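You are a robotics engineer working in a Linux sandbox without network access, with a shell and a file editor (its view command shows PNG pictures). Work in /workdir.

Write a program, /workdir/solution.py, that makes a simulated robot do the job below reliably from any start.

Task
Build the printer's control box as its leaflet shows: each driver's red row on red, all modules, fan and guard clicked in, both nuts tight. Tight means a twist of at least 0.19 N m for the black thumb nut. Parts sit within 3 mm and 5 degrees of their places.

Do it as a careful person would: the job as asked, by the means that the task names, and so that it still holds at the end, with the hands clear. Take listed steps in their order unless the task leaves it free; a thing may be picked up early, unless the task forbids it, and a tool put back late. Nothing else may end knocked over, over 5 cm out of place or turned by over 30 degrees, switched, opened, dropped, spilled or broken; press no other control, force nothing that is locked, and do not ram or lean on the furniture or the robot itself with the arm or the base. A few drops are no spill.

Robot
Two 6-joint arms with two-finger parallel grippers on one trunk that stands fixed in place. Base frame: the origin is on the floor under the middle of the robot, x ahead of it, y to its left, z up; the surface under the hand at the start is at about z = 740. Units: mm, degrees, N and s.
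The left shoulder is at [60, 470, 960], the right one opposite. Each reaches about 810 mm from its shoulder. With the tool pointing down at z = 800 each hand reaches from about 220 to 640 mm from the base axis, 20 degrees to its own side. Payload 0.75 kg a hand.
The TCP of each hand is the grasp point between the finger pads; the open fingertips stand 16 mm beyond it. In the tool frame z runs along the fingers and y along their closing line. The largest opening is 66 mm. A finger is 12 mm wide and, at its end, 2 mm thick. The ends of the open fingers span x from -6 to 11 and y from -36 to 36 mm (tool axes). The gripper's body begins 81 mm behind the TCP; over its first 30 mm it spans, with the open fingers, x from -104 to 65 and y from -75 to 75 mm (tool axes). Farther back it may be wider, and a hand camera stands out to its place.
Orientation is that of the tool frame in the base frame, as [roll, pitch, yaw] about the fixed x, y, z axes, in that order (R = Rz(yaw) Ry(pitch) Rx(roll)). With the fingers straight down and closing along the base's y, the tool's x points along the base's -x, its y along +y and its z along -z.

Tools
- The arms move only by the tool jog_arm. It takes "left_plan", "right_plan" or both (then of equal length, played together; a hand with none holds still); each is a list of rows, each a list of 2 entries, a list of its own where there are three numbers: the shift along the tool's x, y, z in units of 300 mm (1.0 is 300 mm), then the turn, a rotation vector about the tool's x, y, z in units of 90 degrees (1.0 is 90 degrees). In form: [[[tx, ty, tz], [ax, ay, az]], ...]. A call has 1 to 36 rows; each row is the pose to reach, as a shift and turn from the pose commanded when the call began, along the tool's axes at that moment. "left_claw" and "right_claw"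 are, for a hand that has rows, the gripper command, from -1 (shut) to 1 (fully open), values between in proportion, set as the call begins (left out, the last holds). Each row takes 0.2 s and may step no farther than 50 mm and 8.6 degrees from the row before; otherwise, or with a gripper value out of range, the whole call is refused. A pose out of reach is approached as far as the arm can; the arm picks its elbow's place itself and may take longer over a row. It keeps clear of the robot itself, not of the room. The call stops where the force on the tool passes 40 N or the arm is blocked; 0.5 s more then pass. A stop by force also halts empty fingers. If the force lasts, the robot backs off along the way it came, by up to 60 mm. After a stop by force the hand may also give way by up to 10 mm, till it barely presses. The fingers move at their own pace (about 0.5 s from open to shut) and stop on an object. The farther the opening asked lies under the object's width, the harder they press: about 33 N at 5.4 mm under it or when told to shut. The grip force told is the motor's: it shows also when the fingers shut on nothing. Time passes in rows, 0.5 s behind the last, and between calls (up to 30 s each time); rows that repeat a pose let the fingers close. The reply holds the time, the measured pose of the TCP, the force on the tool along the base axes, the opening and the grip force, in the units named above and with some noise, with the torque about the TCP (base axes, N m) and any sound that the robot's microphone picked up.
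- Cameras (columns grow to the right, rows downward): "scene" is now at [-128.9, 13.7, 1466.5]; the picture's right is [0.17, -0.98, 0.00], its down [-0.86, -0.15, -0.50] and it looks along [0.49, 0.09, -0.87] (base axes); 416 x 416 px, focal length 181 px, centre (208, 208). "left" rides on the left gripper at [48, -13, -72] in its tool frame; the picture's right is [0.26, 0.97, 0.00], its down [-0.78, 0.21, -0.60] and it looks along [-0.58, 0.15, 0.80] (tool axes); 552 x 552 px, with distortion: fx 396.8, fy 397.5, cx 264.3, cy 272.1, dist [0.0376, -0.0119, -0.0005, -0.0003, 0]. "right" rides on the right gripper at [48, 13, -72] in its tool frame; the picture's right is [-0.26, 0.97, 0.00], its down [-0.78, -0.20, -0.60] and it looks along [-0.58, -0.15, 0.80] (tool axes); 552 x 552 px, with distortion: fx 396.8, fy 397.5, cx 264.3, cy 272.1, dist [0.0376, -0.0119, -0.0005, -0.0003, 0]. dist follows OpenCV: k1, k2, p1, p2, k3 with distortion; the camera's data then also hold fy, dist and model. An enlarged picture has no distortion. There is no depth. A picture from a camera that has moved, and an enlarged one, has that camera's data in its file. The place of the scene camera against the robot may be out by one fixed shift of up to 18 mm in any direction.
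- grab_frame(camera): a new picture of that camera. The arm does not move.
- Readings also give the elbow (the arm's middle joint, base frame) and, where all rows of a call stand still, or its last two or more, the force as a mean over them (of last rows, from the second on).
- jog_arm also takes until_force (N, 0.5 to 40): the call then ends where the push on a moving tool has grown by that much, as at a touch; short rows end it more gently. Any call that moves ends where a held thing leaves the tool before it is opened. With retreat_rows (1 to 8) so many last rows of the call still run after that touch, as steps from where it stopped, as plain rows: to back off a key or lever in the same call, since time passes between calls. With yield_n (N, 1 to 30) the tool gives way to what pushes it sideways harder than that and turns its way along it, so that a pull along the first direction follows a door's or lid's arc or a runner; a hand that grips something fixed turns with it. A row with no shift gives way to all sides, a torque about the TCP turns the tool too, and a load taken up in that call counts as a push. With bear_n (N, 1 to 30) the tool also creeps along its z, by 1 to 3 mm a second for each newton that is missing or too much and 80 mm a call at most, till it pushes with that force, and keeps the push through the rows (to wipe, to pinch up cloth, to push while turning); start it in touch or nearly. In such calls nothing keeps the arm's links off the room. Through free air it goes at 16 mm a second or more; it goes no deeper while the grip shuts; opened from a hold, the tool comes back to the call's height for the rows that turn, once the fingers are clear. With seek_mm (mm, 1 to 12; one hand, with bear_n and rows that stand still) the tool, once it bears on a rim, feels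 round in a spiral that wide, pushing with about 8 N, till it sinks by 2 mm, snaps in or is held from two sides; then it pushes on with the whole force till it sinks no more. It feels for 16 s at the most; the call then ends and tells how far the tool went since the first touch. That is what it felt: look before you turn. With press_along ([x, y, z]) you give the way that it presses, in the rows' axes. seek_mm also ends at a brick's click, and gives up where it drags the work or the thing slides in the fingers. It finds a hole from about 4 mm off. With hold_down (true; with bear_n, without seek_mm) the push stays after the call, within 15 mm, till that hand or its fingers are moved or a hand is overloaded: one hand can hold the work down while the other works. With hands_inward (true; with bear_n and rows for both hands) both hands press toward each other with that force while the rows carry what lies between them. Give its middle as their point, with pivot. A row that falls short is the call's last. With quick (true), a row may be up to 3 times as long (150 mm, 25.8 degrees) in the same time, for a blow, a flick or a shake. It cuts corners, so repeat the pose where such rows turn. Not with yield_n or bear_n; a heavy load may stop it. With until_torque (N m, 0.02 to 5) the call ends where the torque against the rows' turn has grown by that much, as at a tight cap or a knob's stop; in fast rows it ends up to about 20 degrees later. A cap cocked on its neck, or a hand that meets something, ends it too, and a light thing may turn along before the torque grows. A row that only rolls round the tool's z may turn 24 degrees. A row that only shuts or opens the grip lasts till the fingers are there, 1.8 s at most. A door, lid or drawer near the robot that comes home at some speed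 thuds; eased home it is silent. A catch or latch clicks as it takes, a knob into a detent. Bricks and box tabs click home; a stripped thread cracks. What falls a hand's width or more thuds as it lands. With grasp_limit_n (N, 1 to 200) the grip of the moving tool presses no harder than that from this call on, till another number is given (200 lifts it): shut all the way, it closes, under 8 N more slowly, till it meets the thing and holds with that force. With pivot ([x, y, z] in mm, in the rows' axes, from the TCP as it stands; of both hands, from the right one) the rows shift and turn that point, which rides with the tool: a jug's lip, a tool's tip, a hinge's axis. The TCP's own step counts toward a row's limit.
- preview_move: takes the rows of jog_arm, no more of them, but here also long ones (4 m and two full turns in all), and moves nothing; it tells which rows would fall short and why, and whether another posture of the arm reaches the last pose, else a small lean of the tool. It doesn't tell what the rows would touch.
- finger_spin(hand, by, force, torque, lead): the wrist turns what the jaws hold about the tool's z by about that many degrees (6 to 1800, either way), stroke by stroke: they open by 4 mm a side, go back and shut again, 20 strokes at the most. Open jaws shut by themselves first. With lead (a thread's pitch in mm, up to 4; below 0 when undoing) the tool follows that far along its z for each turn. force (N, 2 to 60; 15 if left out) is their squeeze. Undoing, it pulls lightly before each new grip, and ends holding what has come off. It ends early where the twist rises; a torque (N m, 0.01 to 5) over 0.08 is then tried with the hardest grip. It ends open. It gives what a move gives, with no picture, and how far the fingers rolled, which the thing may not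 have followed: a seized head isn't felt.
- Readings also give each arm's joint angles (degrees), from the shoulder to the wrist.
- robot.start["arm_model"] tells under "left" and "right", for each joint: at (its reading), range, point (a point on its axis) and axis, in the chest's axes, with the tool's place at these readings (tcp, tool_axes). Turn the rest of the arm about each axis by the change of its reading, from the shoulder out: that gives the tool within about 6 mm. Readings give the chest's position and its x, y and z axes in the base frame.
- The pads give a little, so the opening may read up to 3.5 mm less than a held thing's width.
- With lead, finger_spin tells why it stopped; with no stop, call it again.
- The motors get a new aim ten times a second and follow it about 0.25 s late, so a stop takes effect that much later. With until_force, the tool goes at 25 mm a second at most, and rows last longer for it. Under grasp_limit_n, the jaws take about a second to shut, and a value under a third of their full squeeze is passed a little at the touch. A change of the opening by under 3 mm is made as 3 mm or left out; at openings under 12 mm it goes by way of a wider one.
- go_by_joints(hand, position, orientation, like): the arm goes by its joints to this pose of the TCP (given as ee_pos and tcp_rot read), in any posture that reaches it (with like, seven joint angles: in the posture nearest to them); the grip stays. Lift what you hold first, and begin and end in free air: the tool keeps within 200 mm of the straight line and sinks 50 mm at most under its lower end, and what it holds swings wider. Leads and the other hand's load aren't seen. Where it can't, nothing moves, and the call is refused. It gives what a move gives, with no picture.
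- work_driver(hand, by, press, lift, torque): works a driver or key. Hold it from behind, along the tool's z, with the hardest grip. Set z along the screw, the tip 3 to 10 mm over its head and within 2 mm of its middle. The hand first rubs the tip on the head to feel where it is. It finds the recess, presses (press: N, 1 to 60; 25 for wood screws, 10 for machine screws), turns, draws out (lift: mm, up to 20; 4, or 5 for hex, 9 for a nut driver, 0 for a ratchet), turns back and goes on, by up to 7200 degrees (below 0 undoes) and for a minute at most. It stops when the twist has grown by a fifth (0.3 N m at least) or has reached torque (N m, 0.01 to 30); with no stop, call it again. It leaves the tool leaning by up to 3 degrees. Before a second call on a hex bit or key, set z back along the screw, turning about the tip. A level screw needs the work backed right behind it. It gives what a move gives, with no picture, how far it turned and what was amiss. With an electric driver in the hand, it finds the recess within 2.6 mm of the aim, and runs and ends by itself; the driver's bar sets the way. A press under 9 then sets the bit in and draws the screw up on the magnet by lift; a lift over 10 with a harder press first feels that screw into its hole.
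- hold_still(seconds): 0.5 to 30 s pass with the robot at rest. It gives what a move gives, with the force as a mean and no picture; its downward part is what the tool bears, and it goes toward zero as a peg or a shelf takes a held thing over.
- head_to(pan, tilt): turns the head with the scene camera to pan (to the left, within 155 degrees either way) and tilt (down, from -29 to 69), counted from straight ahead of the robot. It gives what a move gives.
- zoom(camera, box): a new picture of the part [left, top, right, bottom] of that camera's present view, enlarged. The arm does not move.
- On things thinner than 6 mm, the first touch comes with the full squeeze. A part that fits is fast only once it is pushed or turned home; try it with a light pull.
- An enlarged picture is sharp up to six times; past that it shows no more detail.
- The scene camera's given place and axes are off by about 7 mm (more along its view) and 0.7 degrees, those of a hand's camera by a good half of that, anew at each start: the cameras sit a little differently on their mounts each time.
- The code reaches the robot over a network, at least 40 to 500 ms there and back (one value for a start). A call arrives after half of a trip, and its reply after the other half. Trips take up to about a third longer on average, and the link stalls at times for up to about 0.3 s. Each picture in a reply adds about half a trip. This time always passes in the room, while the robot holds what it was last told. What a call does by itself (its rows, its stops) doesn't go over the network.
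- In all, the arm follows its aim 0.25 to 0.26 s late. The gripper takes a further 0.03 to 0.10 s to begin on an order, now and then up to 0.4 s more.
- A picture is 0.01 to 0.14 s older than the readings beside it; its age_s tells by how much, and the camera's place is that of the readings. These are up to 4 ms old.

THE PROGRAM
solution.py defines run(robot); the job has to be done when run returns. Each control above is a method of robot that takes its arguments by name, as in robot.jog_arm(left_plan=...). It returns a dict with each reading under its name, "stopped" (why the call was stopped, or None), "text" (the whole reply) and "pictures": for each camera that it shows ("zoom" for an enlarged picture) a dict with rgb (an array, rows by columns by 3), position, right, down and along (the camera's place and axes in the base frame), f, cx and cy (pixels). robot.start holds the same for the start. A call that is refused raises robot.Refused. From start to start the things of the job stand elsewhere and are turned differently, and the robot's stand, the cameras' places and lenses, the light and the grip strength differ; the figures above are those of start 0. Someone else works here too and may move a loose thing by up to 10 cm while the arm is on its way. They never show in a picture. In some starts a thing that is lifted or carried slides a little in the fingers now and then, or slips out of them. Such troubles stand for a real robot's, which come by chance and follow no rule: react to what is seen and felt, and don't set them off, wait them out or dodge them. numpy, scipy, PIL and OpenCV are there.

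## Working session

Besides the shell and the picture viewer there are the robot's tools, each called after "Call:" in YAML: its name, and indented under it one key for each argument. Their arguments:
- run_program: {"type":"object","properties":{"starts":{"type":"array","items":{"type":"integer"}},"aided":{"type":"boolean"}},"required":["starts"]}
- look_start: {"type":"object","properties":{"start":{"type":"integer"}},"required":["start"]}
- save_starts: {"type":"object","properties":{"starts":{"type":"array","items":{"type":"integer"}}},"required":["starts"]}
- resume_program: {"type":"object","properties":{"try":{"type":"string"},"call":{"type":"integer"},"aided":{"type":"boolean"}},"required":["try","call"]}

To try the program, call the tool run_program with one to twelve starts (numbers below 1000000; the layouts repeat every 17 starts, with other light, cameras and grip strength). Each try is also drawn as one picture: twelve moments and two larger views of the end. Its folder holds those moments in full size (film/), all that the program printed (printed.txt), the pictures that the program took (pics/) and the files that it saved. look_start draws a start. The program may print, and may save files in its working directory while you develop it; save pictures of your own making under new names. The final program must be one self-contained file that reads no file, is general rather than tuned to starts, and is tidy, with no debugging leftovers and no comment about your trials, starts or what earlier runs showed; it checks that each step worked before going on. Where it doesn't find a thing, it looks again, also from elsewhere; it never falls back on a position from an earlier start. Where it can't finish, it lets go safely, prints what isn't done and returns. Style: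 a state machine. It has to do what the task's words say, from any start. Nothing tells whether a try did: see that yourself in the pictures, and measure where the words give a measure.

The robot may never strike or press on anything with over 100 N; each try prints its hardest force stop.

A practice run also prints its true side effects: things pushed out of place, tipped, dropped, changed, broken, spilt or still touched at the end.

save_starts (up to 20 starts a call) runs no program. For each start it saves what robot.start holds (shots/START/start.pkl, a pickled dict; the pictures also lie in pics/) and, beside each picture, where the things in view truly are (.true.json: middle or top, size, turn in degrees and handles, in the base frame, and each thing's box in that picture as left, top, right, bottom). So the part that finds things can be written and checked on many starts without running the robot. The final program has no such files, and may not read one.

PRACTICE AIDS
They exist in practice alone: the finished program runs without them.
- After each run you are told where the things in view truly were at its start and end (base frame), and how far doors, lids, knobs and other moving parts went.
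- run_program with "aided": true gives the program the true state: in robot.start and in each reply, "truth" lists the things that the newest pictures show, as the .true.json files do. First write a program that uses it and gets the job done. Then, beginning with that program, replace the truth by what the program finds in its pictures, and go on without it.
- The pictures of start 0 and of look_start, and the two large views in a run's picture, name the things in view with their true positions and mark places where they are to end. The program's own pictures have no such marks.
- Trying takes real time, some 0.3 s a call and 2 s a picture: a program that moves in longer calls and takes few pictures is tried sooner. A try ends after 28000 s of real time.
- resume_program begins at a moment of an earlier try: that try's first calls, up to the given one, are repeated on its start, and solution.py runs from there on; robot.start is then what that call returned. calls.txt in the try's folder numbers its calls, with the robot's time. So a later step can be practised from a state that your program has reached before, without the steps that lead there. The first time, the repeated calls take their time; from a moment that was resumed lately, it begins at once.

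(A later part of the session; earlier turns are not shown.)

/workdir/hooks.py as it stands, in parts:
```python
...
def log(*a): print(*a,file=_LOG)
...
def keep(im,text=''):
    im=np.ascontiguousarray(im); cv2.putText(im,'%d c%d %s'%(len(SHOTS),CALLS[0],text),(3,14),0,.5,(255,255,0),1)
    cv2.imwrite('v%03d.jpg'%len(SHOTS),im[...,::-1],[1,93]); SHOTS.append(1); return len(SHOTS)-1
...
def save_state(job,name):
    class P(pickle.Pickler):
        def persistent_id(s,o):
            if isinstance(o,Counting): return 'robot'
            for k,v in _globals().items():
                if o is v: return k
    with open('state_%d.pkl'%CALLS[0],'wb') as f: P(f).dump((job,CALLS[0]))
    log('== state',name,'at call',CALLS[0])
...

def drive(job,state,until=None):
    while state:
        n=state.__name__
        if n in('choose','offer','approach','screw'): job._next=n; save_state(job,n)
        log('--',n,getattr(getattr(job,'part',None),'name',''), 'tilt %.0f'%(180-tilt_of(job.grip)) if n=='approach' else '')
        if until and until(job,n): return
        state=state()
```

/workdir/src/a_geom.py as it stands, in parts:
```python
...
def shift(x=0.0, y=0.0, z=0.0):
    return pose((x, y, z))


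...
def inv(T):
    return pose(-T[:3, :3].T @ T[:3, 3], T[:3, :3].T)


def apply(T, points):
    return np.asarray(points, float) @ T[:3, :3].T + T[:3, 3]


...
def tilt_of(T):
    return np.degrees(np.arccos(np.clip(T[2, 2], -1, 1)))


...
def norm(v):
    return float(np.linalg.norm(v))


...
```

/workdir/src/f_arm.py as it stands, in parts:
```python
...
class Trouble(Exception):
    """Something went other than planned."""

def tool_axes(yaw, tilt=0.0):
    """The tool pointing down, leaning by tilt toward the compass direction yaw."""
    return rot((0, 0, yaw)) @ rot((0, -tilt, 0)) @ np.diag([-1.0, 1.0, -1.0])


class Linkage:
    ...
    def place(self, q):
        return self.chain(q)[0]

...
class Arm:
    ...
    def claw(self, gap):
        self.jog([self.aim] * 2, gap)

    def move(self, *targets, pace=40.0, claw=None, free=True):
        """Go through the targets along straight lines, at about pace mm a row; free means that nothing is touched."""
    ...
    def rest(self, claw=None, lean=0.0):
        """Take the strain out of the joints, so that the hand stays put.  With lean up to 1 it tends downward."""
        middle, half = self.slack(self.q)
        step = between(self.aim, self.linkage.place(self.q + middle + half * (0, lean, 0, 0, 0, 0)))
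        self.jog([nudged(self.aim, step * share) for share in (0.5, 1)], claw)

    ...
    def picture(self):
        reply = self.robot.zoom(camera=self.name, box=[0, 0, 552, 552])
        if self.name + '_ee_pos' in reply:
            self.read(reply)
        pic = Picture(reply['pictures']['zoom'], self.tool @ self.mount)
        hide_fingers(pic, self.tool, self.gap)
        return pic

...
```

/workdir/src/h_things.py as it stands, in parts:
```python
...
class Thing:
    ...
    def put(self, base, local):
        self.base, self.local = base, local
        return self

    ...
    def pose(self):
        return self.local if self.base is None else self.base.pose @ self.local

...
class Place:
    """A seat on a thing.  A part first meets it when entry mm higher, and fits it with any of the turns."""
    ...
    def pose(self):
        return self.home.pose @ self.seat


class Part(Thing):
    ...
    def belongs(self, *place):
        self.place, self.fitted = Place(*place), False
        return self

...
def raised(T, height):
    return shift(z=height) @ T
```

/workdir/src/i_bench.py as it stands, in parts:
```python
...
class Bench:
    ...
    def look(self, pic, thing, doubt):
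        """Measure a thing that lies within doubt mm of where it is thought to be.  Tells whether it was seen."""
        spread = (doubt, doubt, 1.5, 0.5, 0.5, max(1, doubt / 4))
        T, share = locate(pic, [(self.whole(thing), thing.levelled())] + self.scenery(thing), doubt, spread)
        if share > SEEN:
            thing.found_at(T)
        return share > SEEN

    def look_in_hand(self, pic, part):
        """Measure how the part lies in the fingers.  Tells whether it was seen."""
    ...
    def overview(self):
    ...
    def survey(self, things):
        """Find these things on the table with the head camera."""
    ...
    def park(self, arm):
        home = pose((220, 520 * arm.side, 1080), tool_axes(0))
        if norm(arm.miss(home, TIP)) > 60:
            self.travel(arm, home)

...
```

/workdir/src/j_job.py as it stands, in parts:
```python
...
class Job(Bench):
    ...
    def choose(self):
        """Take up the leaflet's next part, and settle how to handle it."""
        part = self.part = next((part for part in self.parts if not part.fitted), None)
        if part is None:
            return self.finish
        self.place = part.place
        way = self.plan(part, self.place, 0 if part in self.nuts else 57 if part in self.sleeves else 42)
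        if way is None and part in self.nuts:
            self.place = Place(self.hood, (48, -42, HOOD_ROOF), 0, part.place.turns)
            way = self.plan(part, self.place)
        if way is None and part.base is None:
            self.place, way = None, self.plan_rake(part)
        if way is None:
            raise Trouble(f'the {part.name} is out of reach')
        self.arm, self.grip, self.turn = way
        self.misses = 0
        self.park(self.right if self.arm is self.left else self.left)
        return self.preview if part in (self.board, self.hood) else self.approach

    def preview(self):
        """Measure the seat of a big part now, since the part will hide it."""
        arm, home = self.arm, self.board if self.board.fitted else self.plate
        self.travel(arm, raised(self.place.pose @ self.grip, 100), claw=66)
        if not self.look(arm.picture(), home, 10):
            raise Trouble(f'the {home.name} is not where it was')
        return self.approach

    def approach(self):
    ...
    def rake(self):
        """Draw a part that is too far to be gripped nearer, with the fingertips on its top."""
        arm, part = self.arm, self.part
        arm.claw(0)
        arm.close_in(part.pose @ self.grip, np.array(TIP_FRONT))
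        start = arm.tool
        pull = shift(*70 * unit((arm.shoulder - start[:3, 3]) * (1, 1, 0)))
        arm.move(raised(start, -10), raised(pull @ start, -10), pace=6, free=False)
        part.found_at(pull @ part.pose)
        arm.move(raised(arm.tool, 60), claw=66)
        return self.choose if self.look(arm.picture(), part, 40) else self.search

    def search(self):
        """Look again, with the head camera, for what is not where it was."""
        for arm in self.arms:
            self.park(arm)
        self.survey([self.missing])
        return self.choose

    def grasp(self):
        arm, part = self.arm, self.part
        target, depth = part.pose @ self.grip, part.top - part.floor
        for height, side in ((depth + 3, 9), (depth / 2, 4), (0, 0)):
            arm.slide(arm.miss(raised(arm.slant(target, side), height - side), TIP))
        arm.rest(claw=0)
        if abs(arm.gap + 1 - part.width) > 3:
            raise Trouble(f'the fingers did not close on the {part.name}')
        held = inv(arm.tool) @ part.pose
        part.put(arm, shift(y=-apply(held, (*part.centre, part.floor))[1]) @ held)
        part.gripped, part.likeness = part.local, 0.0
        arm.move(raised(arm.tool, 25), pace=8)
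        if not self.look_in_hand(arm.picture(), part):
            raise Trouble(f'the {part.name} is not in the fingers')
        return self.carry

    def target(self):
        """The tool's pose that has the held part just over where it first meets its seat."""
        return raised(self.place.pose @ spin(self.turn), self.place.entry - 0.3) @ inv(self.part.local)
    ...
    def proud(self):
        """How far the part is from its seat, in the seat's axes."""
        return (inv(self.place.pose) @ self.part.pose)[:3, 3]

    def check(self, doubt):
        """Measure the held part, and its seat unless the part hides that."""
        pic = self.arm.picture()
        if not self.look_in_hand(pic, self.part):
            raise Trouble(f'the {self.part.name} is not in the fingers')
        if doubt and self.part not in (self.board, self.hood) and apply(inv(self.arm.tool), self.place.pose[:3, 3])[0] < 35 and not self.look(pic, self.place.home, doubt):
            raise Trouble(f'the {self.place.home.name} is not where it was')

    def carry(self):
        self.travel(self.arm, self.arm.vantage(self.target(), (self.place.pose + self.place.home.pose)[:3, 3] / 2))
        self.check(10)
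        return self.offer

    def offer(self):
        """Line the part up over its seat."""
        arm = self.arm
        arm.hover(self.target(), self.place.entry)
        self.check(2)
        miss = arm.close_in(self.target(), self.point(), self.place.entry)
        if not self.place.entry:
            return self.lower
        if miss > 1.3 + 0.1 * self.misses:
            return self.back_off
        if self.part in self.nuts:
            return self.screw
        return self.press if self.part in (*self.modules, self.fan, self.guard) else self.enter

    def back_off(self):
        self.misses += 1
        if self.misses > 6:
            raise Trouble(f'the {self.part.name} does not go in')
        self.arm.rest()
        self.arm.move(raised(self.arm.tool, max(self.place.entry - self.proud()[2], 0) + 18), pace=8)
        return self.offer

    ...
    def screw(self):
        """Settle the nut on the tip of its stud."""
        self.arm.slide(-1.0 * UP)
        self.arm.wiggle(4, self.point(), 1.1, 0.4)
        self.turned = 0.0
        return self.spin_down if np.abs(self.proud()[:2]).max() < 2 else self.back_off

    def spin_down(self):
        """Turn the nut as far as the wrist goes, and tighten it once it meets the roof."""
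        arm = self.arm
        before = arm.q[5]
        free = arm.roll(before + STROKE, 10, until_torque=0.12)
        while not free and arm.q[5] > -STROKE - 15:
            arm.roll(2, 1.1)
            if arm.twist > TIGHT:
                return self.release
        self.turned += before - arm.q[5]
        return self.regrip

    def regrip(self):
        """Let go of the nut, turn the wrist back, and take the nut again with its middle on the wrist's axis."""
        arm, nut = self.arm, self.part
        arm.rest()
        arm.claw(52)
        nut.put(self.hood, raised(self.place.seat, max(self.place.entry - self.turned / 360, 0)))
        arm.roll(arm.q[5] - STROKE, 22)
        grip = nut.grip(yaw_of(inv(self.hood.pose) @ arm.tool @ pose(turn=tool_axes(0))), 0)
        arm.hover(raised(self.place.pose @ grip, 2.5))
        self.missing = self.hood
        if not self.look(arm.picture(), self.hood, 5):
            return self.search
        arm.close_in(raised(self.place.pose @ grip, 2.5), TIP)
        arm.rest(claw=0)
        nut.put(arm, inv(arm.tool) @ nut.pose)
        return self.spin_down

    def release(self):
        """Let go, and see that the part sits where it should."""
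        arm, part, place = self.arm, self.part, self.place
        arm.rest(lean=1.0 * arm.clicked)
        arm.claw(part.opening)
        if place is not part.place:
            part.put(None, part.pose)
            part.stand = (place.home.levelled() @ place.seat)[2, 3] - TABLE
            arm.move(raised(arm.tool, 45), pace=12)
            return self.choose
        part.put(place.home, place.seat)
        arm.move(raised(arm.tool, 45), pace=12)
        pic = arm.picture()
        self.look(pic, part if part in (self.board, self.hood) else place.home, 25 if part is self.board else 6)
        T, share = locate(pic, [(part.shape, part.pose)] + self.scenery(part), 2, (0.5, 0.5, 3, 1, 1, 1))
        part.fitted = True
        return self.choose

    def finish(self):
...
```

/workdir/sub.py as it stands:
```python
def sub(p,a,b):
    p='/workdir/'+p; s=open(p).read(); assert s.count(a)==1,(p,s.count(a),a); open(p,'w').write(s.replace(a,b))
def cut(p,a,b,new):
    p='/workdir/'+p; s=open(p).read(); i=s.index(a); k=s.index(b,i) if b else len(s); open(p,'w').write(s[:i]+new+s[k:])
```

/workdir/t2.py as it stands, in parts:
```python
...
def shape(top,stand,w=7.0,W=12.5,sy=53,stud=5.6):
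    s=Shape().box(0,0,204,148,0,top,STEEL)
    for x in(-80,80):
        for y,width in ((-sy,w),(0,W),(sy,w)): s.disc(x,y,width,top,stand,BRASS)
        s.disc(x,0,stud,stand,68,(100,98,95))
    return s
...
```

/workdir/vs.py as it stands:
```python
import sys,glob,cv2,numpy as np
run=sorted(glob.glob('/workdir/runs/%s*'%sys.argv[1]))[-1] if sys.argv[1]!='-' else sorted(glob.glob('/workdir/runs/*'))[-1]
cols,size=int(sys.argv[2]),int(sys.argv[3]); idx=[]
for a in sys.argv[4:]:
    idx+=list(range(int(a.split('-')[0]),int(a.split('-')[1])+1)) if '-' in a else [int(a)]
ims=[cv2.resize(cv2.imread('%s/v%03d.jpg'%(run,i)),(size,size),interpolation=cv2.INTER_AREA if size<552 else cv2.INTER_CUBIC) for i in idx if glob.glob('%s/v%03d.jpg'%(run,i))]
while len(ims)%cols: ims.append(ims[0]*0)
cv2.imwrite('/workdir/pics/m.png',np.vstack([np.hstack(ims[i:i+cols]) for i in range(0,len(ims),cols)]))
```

```bash
cd /workdir; ./L | cut -c1-200 | tail -n +20
```

```text
 c893 l move err [-0.51 0.48 -0.02 -0.33 0.29 0.21] proud [-11.59 -3.18 29.74] F[-6 8 2] gap 38.9/33
 v5 c894 look_in_hand doubt 2 share 0.58 moved [0.01 0.2 -0.18 -0.15 -0.11 -0.18] 1.2s
 v6 c894 look doubt 2 share 0.56 moved [-0.23 -0.78 -0.26 -0.26 -0.01 -0.04] 0.0s
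 c895 l slide [0.88 -7.01 -11.16] proud [-7.38 -2.55 19.59] F[-6 8 4] gap 38.9/33
 c896 l slide [1.31 -4.58 -6.86] proud [-2.25 -0.35 12.32] F[-7 9 4] gap 38.9/33
 c897 l slide [-0.07 -0.86 -2.81] proud [-1.38 -0.01 9.6] F[-6 8 4] gap 38.9/33
 c898 l slide [-0.22 -0.89 -1.9] proud [-0.42 -0.12 7.95] F[-6 8 4] gap 38.9/32
 c898 l close_in miss [0.07 -0.47 -0.25] askew [0.28 0.42 -0.01] proud [-0.42 -0.12 7.95] F[-6 8 4] gap 38.9/32
-- press fan 
 c899 l slide [-0 -0 -1.5] proud [-0.01 0.16 7.17] F[-5 8 5] gap 38.9/33
 c900 l wiggle 7 proud [0.27 -0.47 3.8] F[4 -6 4] gap 38.9/33
 c901 l wiggle 10 proud [0.05 -0.59 0.73] F[1 -4 5] gap 38.9/33
 c902 l wiggle 14 proud [0.4 -0.49 0.31] F[4 -4 12] gap 38.9/32
 <903 jog_arm> heard: snap
 c903 l wiggle 18 proud [0.25 -0.24 -0.69] F[-0 -1 14] gap 38.9/33
-- release fan 
 c904 l rest proud [0.04 -0.23 -0.52] F[-4 2 4] gap 38.9/33
 c905 l claw 54 proud [-0.49 -0.09 -0.67] F[-3 2 4] gap 53.8/0
 c906 l move err [-0.56 1.29 -1.01 0.65 0.15 0.11] F[0 1 -8] gap 53.8/0
 v7 c907 look doubt 6 share 0.67 moved [0.37 0.51 -0.49 -0.15 -0.21 -0.19] 0.5s
 v8 c907 release doubt 2 share 0.70 moved [0.14 -0.41 -0.45 0.04 0.18 -0.45] 0.9s
== state choose at call 907
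-- choose fan 
== state approach at call 907
-- approach fan guard tilt 39
 c908 l move err [-0.64 0.66 -0.21 -0.18 0.25 0.14] F[2 -2 5] gap 58.9/0
 v9 c909 look doubt 15 share 0.80 moved [-0.17 4.82 -0.79 0 0.06 0.8] 0.8s
 c910 l move err [0.38 -2.43 1.2 -0.12 -0.04 -0.17] F[-13 12 5] gap 58.9/0
 v10 c911 look doubt 3 share 0.75 moved [0.24 -0.2 -0.81 -0.08 0.13 -0.13] 0.7s
-- rake fan guard 
 c912 l claw 0 F[-10 8 4] gap 0.0/26
 c913 l slide [-0.26 -1.93 -13.31] F[-13 11 5] gap 0.0/25
 c914 l slide [0.83 -3.08 -5.37] F[-13 12 6] gap 0.0/25
 c915 l slide [0.56 -1.74 -2.27] F[-14 12 6] gap 0.0/26
 c916 l slide [0.19 -1.14 -1.98] F[-13 11 6] gap 0.0/25
 c916 l close_in miss [0.12 -1.1 -1.97] askew [-0.3 -0.46 0.19] F[-13 11 6] gap 0.0/25
 c917 l move err [2.35 -3.28 9.97 -0.95 -1.02 -0.19] F[12 -10 -3] gap 0.0/26
 c918 l move err [-1.71 -1.74 1.64 -0.33 -0.12 -0.55] F[8 -7 -6] gap 65.5/0
 v11 c919 look doubt 40 share 0.24 moved [12.51 -6.89 0.15 0.09 0.04 -9.69] 0.7s
-- search fan guard 
 c920 l move err [-2.87 -0.08 -0.72 0.12 0.43 0.27] F[1 -2 -8] gap 65.5/0
 <921 grab_frame> taken
== state choose at call 929
-- choose fan guard 
== state approach at call 929
-- approach fan guard tilt 36
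 c930 l move err [-2.52 1.04 -3.57 0.25 0.06 -0.1] F[-2 4 3] gap 58.4/0
 v12 c931 look doubt 15 share 0.78 moved [0.06 3.83 -0.55 -0.04 0.22 0.65] 0.9s
 c932 l move err [0.18 -2.49 2.33 -0.37 -0.02 -0.05] F[-11 14 4] gap 58.4/0
 v13 c933 look doubt 3 share 0.73 moved [0.07 0.39 -0.81 0.03 0.28 0.05] 0.9s
-- grasp fan guard 
 c934 l slide [0.07 -3.28 -13.59] F[-8 10 6] gap 58.4/0
 c935 l slide [0.12 -3.62 -6.82] F[-12 14 5] gap 58.4/0
 c936 l slide [-1.13 -1.09 -4.24] F[-11 12 7] gap 58.7/0
 c937 l rest F[5 -7 -2] gap 44.4/34
 c938 l move err [-0.5 1.9 -1.42 0.49 0.09 0.23] F[13 -14 -9] gap 44.4/33
 v14 c939 look_in_hand doubt 2 share 0.70 moved [-0.75 0.22 -0.54 -0.15 0.21 0.09] 1.0s
-- carry fan guard 
 c940 l move err [-1.13 1.72 -0.32 0.07 -0.03 -0.56] F[6 -7 -3] gap 44.4/33
 v15 c941 look_in_hand doubt 2 share 0.73 moved [-0.47 0.23 -0.46 -0.03 0.19 0.28] 1.0s
 v16 c941 look doubt 10 share 0.57 moved [-0.28 0.32 -0.66 0.01 -0.1 -0.09] 0.8s
== state offer at call 941
-- offer fan guard 
 c942 l move err [-0.23 -0.83 0.64 -0.04 -0.11 -0.44] proud [-10.37 -2.8 29.34] F[-6 8 3] gap 44.4/33
 v17 c943 look_in_hand doubt 2 share 0.70 moved [-0.49 0.24 -0.43 0.04 0.11 0.43] 1.5s
 v18 c943 look doubt 2 share 0.60 moved [-0.86 0.35 -0.11 -0.13 -0.19 -0.16] 1.0s
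 c944 l slide [0.02 -3.93 -11.08] proud [-6.26 -0.91 18.49] F[-5 8 4] gap 44.4/33
 c945 l slide [-0.22 -3.23 -6.77] proud [-3.24 -0.88 11.07] F[-6 8 4] gap 44.4/33
 c946 l slide [0.31 -1.89 -2.56] proud [-0.89 -0.45 8.53] F[-6 8 4] gap 44.4/33
 c947 l slide [0.3 -0.44 -1.83] proud [-0.57 0.17 6.41] F[-6 8 4] gap 44.4/33
 c947 l close_in miss [-0.22 -0.55 0.29] askew [-0.33 -0.06 -0.56] proud [-0.57 0.17 6.41] F[-6 8 4] gap 44.4/33
-- press fan guard 
 c948 l slide [-0 -0 -1.5] proud [0.31 0.15 5.95] F[-5 8 5] gap 44.4/33
 c949 l wiggle 7 proud [0.91 0.49 4.61] F[-2 -0 5] gap 44.4/33
 c950 l wiggle 10 proud [0.54 -0.03 0.28] F[0 -5 4] gap 44.4/33
 <951 jog_arm> heard: snap
 c951 l wiggle 14 proud [0.83 0.15 -1.37] F[-3 -1 10] gap 44.4/33
-- release fan guard 
 c952 l rest proud [0.98 0.27 -1.18] F[-1 2 6] gap 44.4/32
 c953 l claw 59 proud [0.73 0.99 -1] F[-2 0 4] gap 59.3/0
 c954 l move err [-0.15 1.03 -1.44 0.39 0.15 0.1] F[-1 0 -8] gap 59.3/0
 v19 c955 look doubt 6 share 0.77 moved [0.35 -0.24 -1.05 0.09 -0.14 -0.11] 1.1s
 v20 c955 release doubt 2 share 0.77 moved [0.01 -0.03 -0.03 -0 -0.07 0.05] 0.7s
== state choose at call 955
-- choose fan guard 
-- finish 
 c956 l move err [-1.21 -0.06 -0.58 -0.31 -0.06 0.02] F[-5 -3 -7] gap 59.3/0
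```

```bash
cd /workdir; python vs.py - 3 440 10 11 12 17 19 20; python - <<'EOF'
import cv2,numpy as np
a=cv2.imread('pics/m.png'); b=cv2.imread('runs/053_start4/film.png')[600:]
b=cv2.resize(b,(a.shape[1],int(b.shape[0]*a.shape[1]/b.shape[1]))); cv2.imwrite('pics/m.png',np.vstack([a,b]))
EOF
```

```text
(no output)
```

View /workdir/pics/m.png

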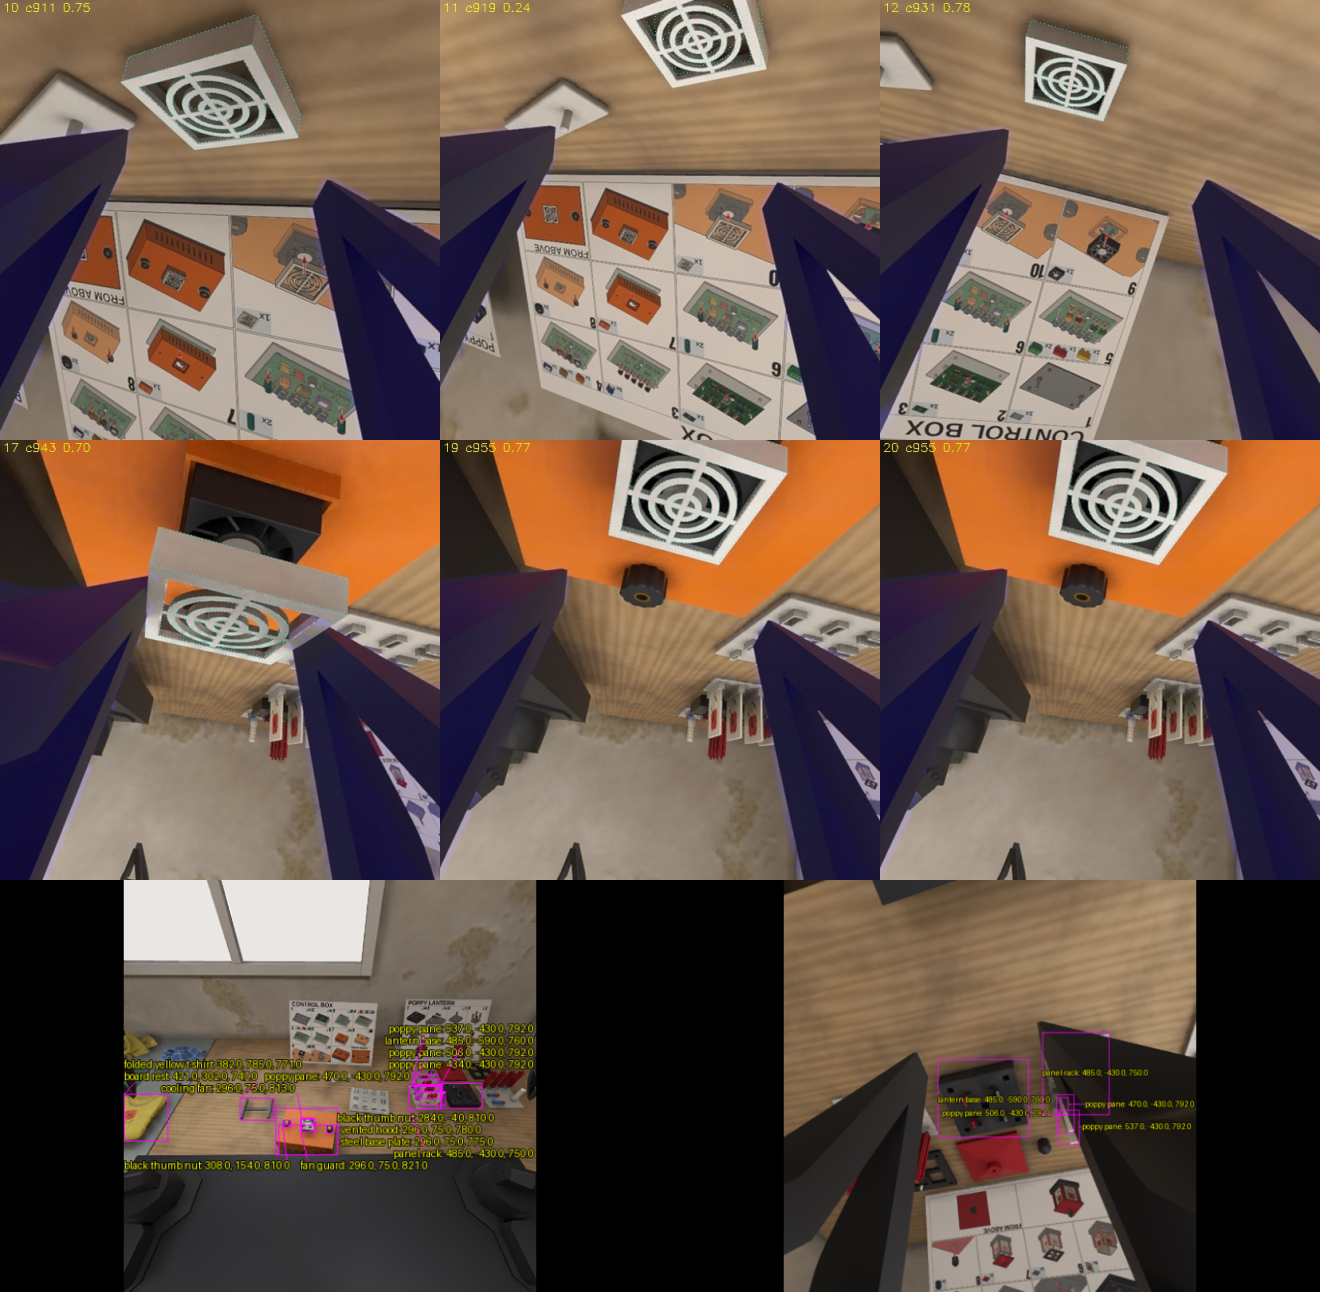

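```bash
cd /workdir; cat > /tmp/e.py <<'EOF'
from sub import *
sub('src/j_job.py',"""        arm.move(raised(arm.tool, 60), claw=66)
        return self.choose if self.look(arm.picture(), part, 40) else self.search
""","""        arm.move(raised(arm.tool, 40))
        return self.search
""")
cut('src/j_job.py',"    def search(self):","    def grasp(self):",'''    def search(self):
        """Look again, with the head camera, for what is not where it was."""
        for arm in self.arms:
            self.park(arm)
        self.survey([self.missing])
        return self.carry if self.part.base is self.arm else self.choose

    def recover(self):
        """Get clear after a trouble, and find out whether the part is still in the fingers."""
        arm, part = self.arm, self.part
        arm.rest()
        if part.base is arm and abs(arm.gap + 1 - part.width) < 3 and not part.turned:
            arm.move(raised(arm.tool, max(self.place.entry + 18 - self.proud()[2], 10) if norm(self.proud()[:2]) < 10 else 20), pace=8)
            if self.look_in_hand(arm.picture(), part):
                return self.carry
        arm.claw(part.opening)
        arm.move(raised(arm.tool, 45), pace=12)
        if part.turned:
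            return self.regrip
        return self.refind if part.base is arm else self.choose

    def refind(self):
        raise Hopeless(f'the {self.part.name} is lost')

''')
sub('src/j_job.py',"""        if doubt and self.part not in (self.board, self.hood) and apply(inv(self.arm.tool), self.place.pose[:3, 3])[0] < 35 and not self.look(pic, self.place.home, doubt):
            raise Trouble(f'the {self.place.home.name} is not where it was')
""","""        self.missing = self.place.home
        hidden = self.part in (self.board, self.hood) or apply(inv(self.arm.tool), self.place.pose[:3, 3])[0] > 35
        return not doubt or hidden or self.look(pic, self.place.home, doubt)
""")
sub('src/j_job.py',"""        self.check(10)
        return self.offer
""","""        return self.offer if self.check(10) else self.search
""")
sub('src/j_job.py',"""        self.check(2)
""","""        if not self.check(2):
            return self.carry
""")
sub('src/j_job.py',"""        if not self.look(arm.picture(), home, 10):
            raise Trouble(f'the {home.name} is not where it was')
        return self.approach
""","""        self.missing = home
        return self.approach if self.look(arm.picture(), home, 10) else self.search
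""")
sub('src/j_job.py',"            raise Trouble(f'the {part.name} is out of reach')","            raise Hopeless(f'the {part.name} is out of reach')")
sub('src/j_job.py',"            raise Trouble(f'the {self.part.name} does not go in')","            raise Hopeless(f'the {self.part.name} does not go in')")
sub('src/j_job.py',"        self.turned = 0.0\n","")
sub('src/j_job.py',"        self.turned += before - arm.q[5]\n","        self.part.turned += before - arm.q[5]\n        if self.part.turned > 12 * 360:\n            raise Hopeless(f'the {self.part.name} does not get tight')\n")
sub('src/j_job.py',"self.turned / 360","nut.turned / 360")
sub('src/j_job.py',"""        if not self.look(arm.picture(), self.hood, 5):
            return self.search
""","""        if not self.look(arm.picture(), self.hood, 5):
            raise Trouble('the hood is not where it was')
""")
sub('src/j_job.py',"""        nut.put(arm, inv(arm.tool) @ nut.pose)
""","""        if abs(arm.gap + 1 - nut.width) > 3:
            raise Trouble(f'the fingers did not close on the {nut.name}')
        nut.put(arm, inv(arm.tool) @ nut.pose)
""")
sub('src/j_job.py',"""        arm.rest(lean=1.0 * arm.clicked)
        arm.claw(part.opening)
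""","""        clicked = arm.clicked
        arm.rest(lean=1.0 * clicked)
        if clicked and not arm.clicked:
            return self.press
        arm.claw(part.opening)
""")
sub('src/j_job.py',"""        self.misses = 0
""","""        self.misses, self.arm.clicked = 0, False
""")
sub('src/j_job.py',"""        part.fitted = True
        return self.choose
""","""        part.fitted = arm.clicked == clicked
        return self.choose
""")
sub('src/h_things.py',"self.place, self.fitted = Place(*place), False","self.place, self.fitted, self.turned = Place(*place), False, 0.0")
sub('src/f_arm.py','''def tool_axes(''','''class Hopeless(Exception):
    """The job cannot be finished."""


def tool_axes(''')
cut('hooks.py',"def drive(",None,'''def snapshot(job):
    for a in job.arms: keep(a.picture().rgb.copy(),a.name)
    for a in job.arms: job.park(a)
    keep(job.overview().rgb.copy())
def drive(job,state,until=None):
    t0=time.time(); count={}
    while state:
        n=state.__name__
        if n in('choose','offer','approach','screw','recover','search','refind','regrip'): job._next=n; save_state(job,n)
        name=getattr(getattr(job,'part',None),'name','')
        log('--',n,name, 'tilt %.0f'%(180-tilt_of(job.grip)) if n=='approach' else '','@%.0fs'%(time.time()-t0) if n=='choose' else '')
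        if until and until(job,n): return
        try:
            count[name,n]=count.get((name,n),0)+1
            if count[name,n]>(20 if n in('regrip','spin_down') else 9): raise Hopeless('loop')
            state=state()
        except Trouble as e:
            log('TROUBLE',e); print('c%d %s %s: %s'%(CALLS[0],n,name,str(e)[:90])); state=job.recover
            if n=='begin': return
        except Hopeless as e:
            log('TROUBLE HOPELESS',e); print('HOPELESS c%d %s %s: %s'%(CALLS[0],n,name,e))
            snapshot(job)
            if job.part not in job.modules or abs(job.arm.gap+1-job.part.width)<3: return
            job.part.fitted=True; job.things.remove(job.part); job.part.put(None,shift(0,0,0)); state=job.choose
    print('done %.0fs'%(time.time()-t0))
''')
EOF
python /tmp/e.py; ./B
```

```text
(no output)
```

Call:
run_program:
  starts: [0,1,2,3]

```text
start 0: the program ran to its end; ended at 275 s after 157 calls; force stops 0; side effects: none; picture: runs/054_start0/film.png
truly, at the start (base frame, mm): steel base plate middle [487.0, 72.0, 775.0], turned -87.0 degrees; main board middle [472.0, 343.0, 766.0], turned -94.0 degrees; vented hood middle [635.0, 305.0, 772.0], turned -86.0 degrees; spacer sleeve middle [614.0, -47.0, 766.0], turned 107.0 degrees; motor driver middle [521.0, -193.0, 761.0], turned -69.0 degrees; motor driver middle [478.0, -209.0, 761.0], turned -69.0 degrees; radio module middle [435.0, -97.0, 757.0], turned -69.0 degrees; heat sink middle [449.0, -135.0, 758.0], turned -69.0 degrees; heater relay middle [464.0, -172.0, 759.0], turned -69.0 degrees; terminal block middle [392.0, -114.0, 759.0], turned -69.0 degrees; terminal block middle [406.0, -151.0, 759.0], turned -69.0 degrees; red blade fuse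 middle [421.0, -189.0, 760.0], turned -69.0 degrees; cooling fan middle [663.0, 136.0, 750.0], turned -88.0 degrees; fan guard middle [625.0, 24.0, 745.0], turned -76.0 degrees; black thumb nut middle [629.0, -216.0, 747.0], turned 68.0 degrees; poppy pane middle [469.0, -430.0, 792.0], turned -90.0 degrees
truly, at the end (base frame, mm): steel base plate middle [487.0, 72.0, 775.0], turned -87.0 degrees; main board middle [523.0, 82.0, 770.0], turned -60.0 degrees; vented hood middle [635.0, 305.0, 772.0], turned -86.0 degrees; spacer sleeve middle [614.0, -47.0, 766.0], turned 107.0 degrees; spacer sleeve middle [630.0, -97.0, 766.0], turned 107.0 degrees; motor driver middle [478.0, -81.0, 761.0], turned -69.0 degrees; motor driver middle [492.0, -118.0, 761.0], turned -69.0 degrees; motor driver middle [507.0, -155.0, 761.0], turned -69.0 degrees; motor driver middle [521.0, -193.0, 761.0], turned -69.0 degrees; motor driver middle [478.0, -209.0, 761.0], turned -69.0 degrees; radio module middle [435.0, -97.0, 757.0], turned -69.0 degrees; heat sink middle [449.0, -135.0, 758.0], turned -69.0 degrees; heater relay middle [464.0, -172.0, 759.0], turned -69.0 degrees; terminal block middle [392.0, -114.0, 759.0], turned -69.0 degrees; terminal block middle [406.0, -151.0, 759.0], turned -69.0 degrees; red blade fuse middle [421.0, -189.0, 760.0], turned -69.0 degrees
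c140 offer main board: the main board is not in the fingers
HOPELESS c145 refind main board: the main board is lost

start 1: the program ran to its end; ended at 1300 s after 752 calls; force stops 0; side effects: none; picture: runs/054_start1/film.png
truly, at the start (base frame, mm): steel base plate middle [476.0, 78.0, 775.0], turned -82.0 degrees; main board middle [401.0, 328.0, 766.0], turned -122.0 degrees; vented hood middle [681.0, 307.0, 772.0], turned -99.0 degrees; spacer sleeve middle [629.0, -37.0, 766.0], turned 77.0 degrees; motor driver middle [455.0, -81.0, 761.0], turned -59.0 degrees; motor driver middle [496.0, -150.0, 761.0], turned -59.0 degrees; motor driver middle [516.0, -184.0, 761.0], turned -59.0 degrees; motor driver middle [477.0, -208.0, 761.0], turned -59.0 degrees; radio module middle [415.0, -105.0, 757.0], turned -59.0 degrees; heat sink middle [436.0, -139.0, 758.0], turned -59.0 degrees; heater relay middle [456.0, -173.0, 759.0], turned -59.0 degrees; terminal block middle [376.0, -128.0, 759.0], turned -59.0 degrees; terminal block middle [396.0, -163.0, 759.0], turned -59.0 degrees; red blade fuse middle [417.0, -197.0, 760.0], turned -59.0 degrees; yellow blade fuse middle [437.0, -231.0, 760.0], turned -59.0 degrees; cooling fan middle [618.0, 140.0, 750.0], turned -93.0 degrees
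truly, at the end (base frame, mm): steel base plate middle [315.0, 35.0, 775.0], turned -83.0 degrees; main board middle [315.0, 34.0, 770.0], turned -83.0 degrees; vented hood middle [314.0, 36.0, 780.0], turned -83.0 degrees; spacer sleeve middle [336.0, -29.0, 766.0], turned -3.0 degrees; terminal block middle [265.0, 90.0, 772.0], turned -82.0 degrees; terminal block middle [269.0, 59.0, 772.0], turned -82.0 degrees; cooling fan middle [618.0, 140.0, 750.0], turned -93.0 degrees; fan guard middle [622.0, 78.0, 745.0], turned -86.0 degrees; black thumb nut middle [628.0, -152.0, 747.0], turned 75.0 degrees; black thumb nut middle [577.0, -185.0, 747.0], turned 12.0 degrees; poppy pane middle [434.0, -430.0, 792.0], turned -90.0 degrees; poppy pane middle [470.0, -430.0, 792.0], turned -90.0 degrees; poppy pane middle [506.0, -430.0, 792.0], turned -90.0 degrees; poppy pane middle [537.0, -430.0, 792.0], turned -90.0 degrees; panel rack middle [485.0, -430.0, 750.0], turned -90.0 degrees; lantern base middle [485.0, -590.0, 760.0], turned -90.0 degrees
c111 grasp driver 1: the fingers did not close on the driver 1
c687 grasp left nut: the fingers did not close on the left nut
c698 grasp left nut: the fingers did not close on the left nut
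c710 grasp left nut: the fingers did not close on the left nut
c722 grasp left nut: the fingers did not close on the left nut
c735 grasp left nut: the left nut is not in the fingers
HOPELESS c740 refind left nut: the left nut is lost

start 2: the program ran to its end; ended at 857 s after 429 calls; force stops 0; side effects: cb fuse yellow is still touched; picture: runs/054_start2/film.png
truly, at the start (base frame, mm): steel base plate middle [450.0, 79.0, 775.0], turned -88.0 degrees; main board middle [448.0, 350.0, 766.0], turned -95.0 degrees; vented hood middle [627.0, 304.0, 772.0], turned -90.0 degrees; spacer sleeve middle [633.0, -17.0, 766.0], turned 89.0 degrees; spacer sleeve middle [632.0, -69.0, 766.0], turned 89.0 degrees; motor driver middle [503.0, -100.0, 761.0], turned -81.0 degrees; motor driver middle [510.0, -139.0, 761.0], turned -81.0 degrees; motor driver middle [523.0, -218.0, 761.0], turned -81.0 degrees; motor driver middle [477.0, -226.0, 761.0], turned -81.0 degrees; radio module middle [458.0, -107.0, 757.0], turned -81.0 degrees; heat sink middle [464.0, -147.0, 758.0], turned -81.0 degrees; heater relay middle [471.0, -186.0, 759.0], turned -81.0 degrees; terminal block middle [412.0, -115.0, 759.0], turned -81.0 degrees; terminal block middle [419.0, -154.0, 759.0], turned -81.0 degrees; red blade fuse middle [426.0, -194.0, 760.0], turned -81.0 degrees; yellow blade fuse middle [432.0, -233.0, 760.0], turned -81.0 degrees
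truly, at the end (base frame, mm): steel base plate middle [306.0, 37.0, 775.0], turned -88.0 degrees; main board middle [306.0, 36.0, 770.0], turned -88.0 degrees; vented hood middle [627.0, 304.0, 772.0], turned -90.0 degrees; spacer sleeve middle [633.0, -17.0, 766.0], turned 89.0 degrees; spacer sleeve middle [632.0, -69.0, 766.0], turned 89.0 degrees; radio module middle [304.0, 78.0, 769.0], turned -88.0 degrees; heat sink middle [306.0, 36.0, 771.0], turned -88.0 degrees; terminal block middle [411.0, -116.0, 759.0], turned -80.0 degrees; terminal block middle [417.0, -155.0, 759.0], turned -80.0 degrees; red blade fuse middle [424.0, -195.0, 760.0], turned -80.0 degrees; yellow blade fuse middle [220.0, -521.0, 1065.0], turned -179.0 degrees; cooling fan middle [630.0, 152.0, 750.0], turned -89.0 degrees; fan guard middle [598.0, 80.0, 745.0], turned -86.0 degrees; black thumb nut middle [598.0, -165.0, 747.0], turned 104.0 degrees; black thumb nut middle [664.0, -200.0, 747.0], turned 98.0 degrees; poppy pane middle [433.0, -430.0, 792.0], turned -90.0 degrees
HOPELESS c417 back_off yellow fuse: the yellow fuse does not go in

start 3: the program ran to its end; ended at 1379 s after 596 calls; force stops 0; side effects: cb sleeve1 is still touched; picture: runs/054_start3/film.png
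truly, at the start (base frame, mm): steel base plate middle [448.0, 72.0, 775.0], turned -100.0 degrees; main board middle [360.0, 321.0, 766.0], turned -87.0 degrees; vented hood middle [694.0, 313.0, 772.0], turned -99.0 degrees; spacer sleeve middle [574.0, -34.0, 766.0], turned 94.0 degrees; motor driver middle [426.0, -91.0, 761.0], turned -81.0 degrees; motor driver middle [432.0, -130.0, 761.0], turned -81.0 degrees; motor driver middle [438.0, -170.0, 761.0], turned -81.0 degrees; motor driver middle [445.0, -209.0, 761.0], turned -81.0 degrees; motor driver middle [399.0, -217.0, 761.0], turned -81.0 degrees; radio module middle [380.0, -98.0, 757.0], turned -81.0 degrees; heat sink middle [387.0, -137.0, 758.0], turned -81.0 degrees; heater relay middle [393.0, -177.0, 759.0], turned -81.0 degrees; terminal block middle [335.0, -105.0, 759.0], turned -81.0 degrees; terminal block middle [341.0, -145.0, 759.0], turned -81.0 degrees; yellow blade fuse middle [354.0, -224.0, 760.0], turned -81.0 degrees; cooling fan middle [621.0, 142.0, 750.0], turned -119.0 degrees
truly, at the end (base frame, mm): steel base plate middle [306.0, 66.0, 775.0], turned -96.0 degrees; main board middle [306.0, 65.0, 770.0], turned -96.0 degrees; vented hood middle [694.0, 313.0, 772.0], turned -99.0 degrees; spacer sleeve middle [211.0, -522.0, 1065.0], turned 71.0 degrees; motor driver middle [354.0, 119.0, 774.0], turned -95.0 degrees; motor driver middle [351.0, 90.0, 774.0], turned -95.0 degrees; radio module middle [310.0, 107.0, 769.0], turned -95.0 degrees; heat sink middle [306.0, 65.0, 771.0], turned -96.0 degrees; terminal block middle [270.0, 131.0, 772.0], turned -96.0 degrees; terminal block middle [267.0, 99.0, 772.0], turned -95.0 degrees; cooling fan middle [621.0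, 142.0, 750.0], turned -119.0 degrees; fan guard middle [613.0, 43.0, 745.0], turned -114.0 degrees; black thumb nut middle [605.0, -144.0, 747.0], turned 81.0 degrees; black thumb nut middle [534.0, -256.0, 747.0], turned 94.0 degrees; poppy pane middle [433.0, -430.0, 792.0], turned -90.0 degrees; poppy pane middle [469.0, -430.0, 792.0], turned -90.0 degrees
HOPELESS c584 back_off right sleeve: the right sleeve does not go in
```

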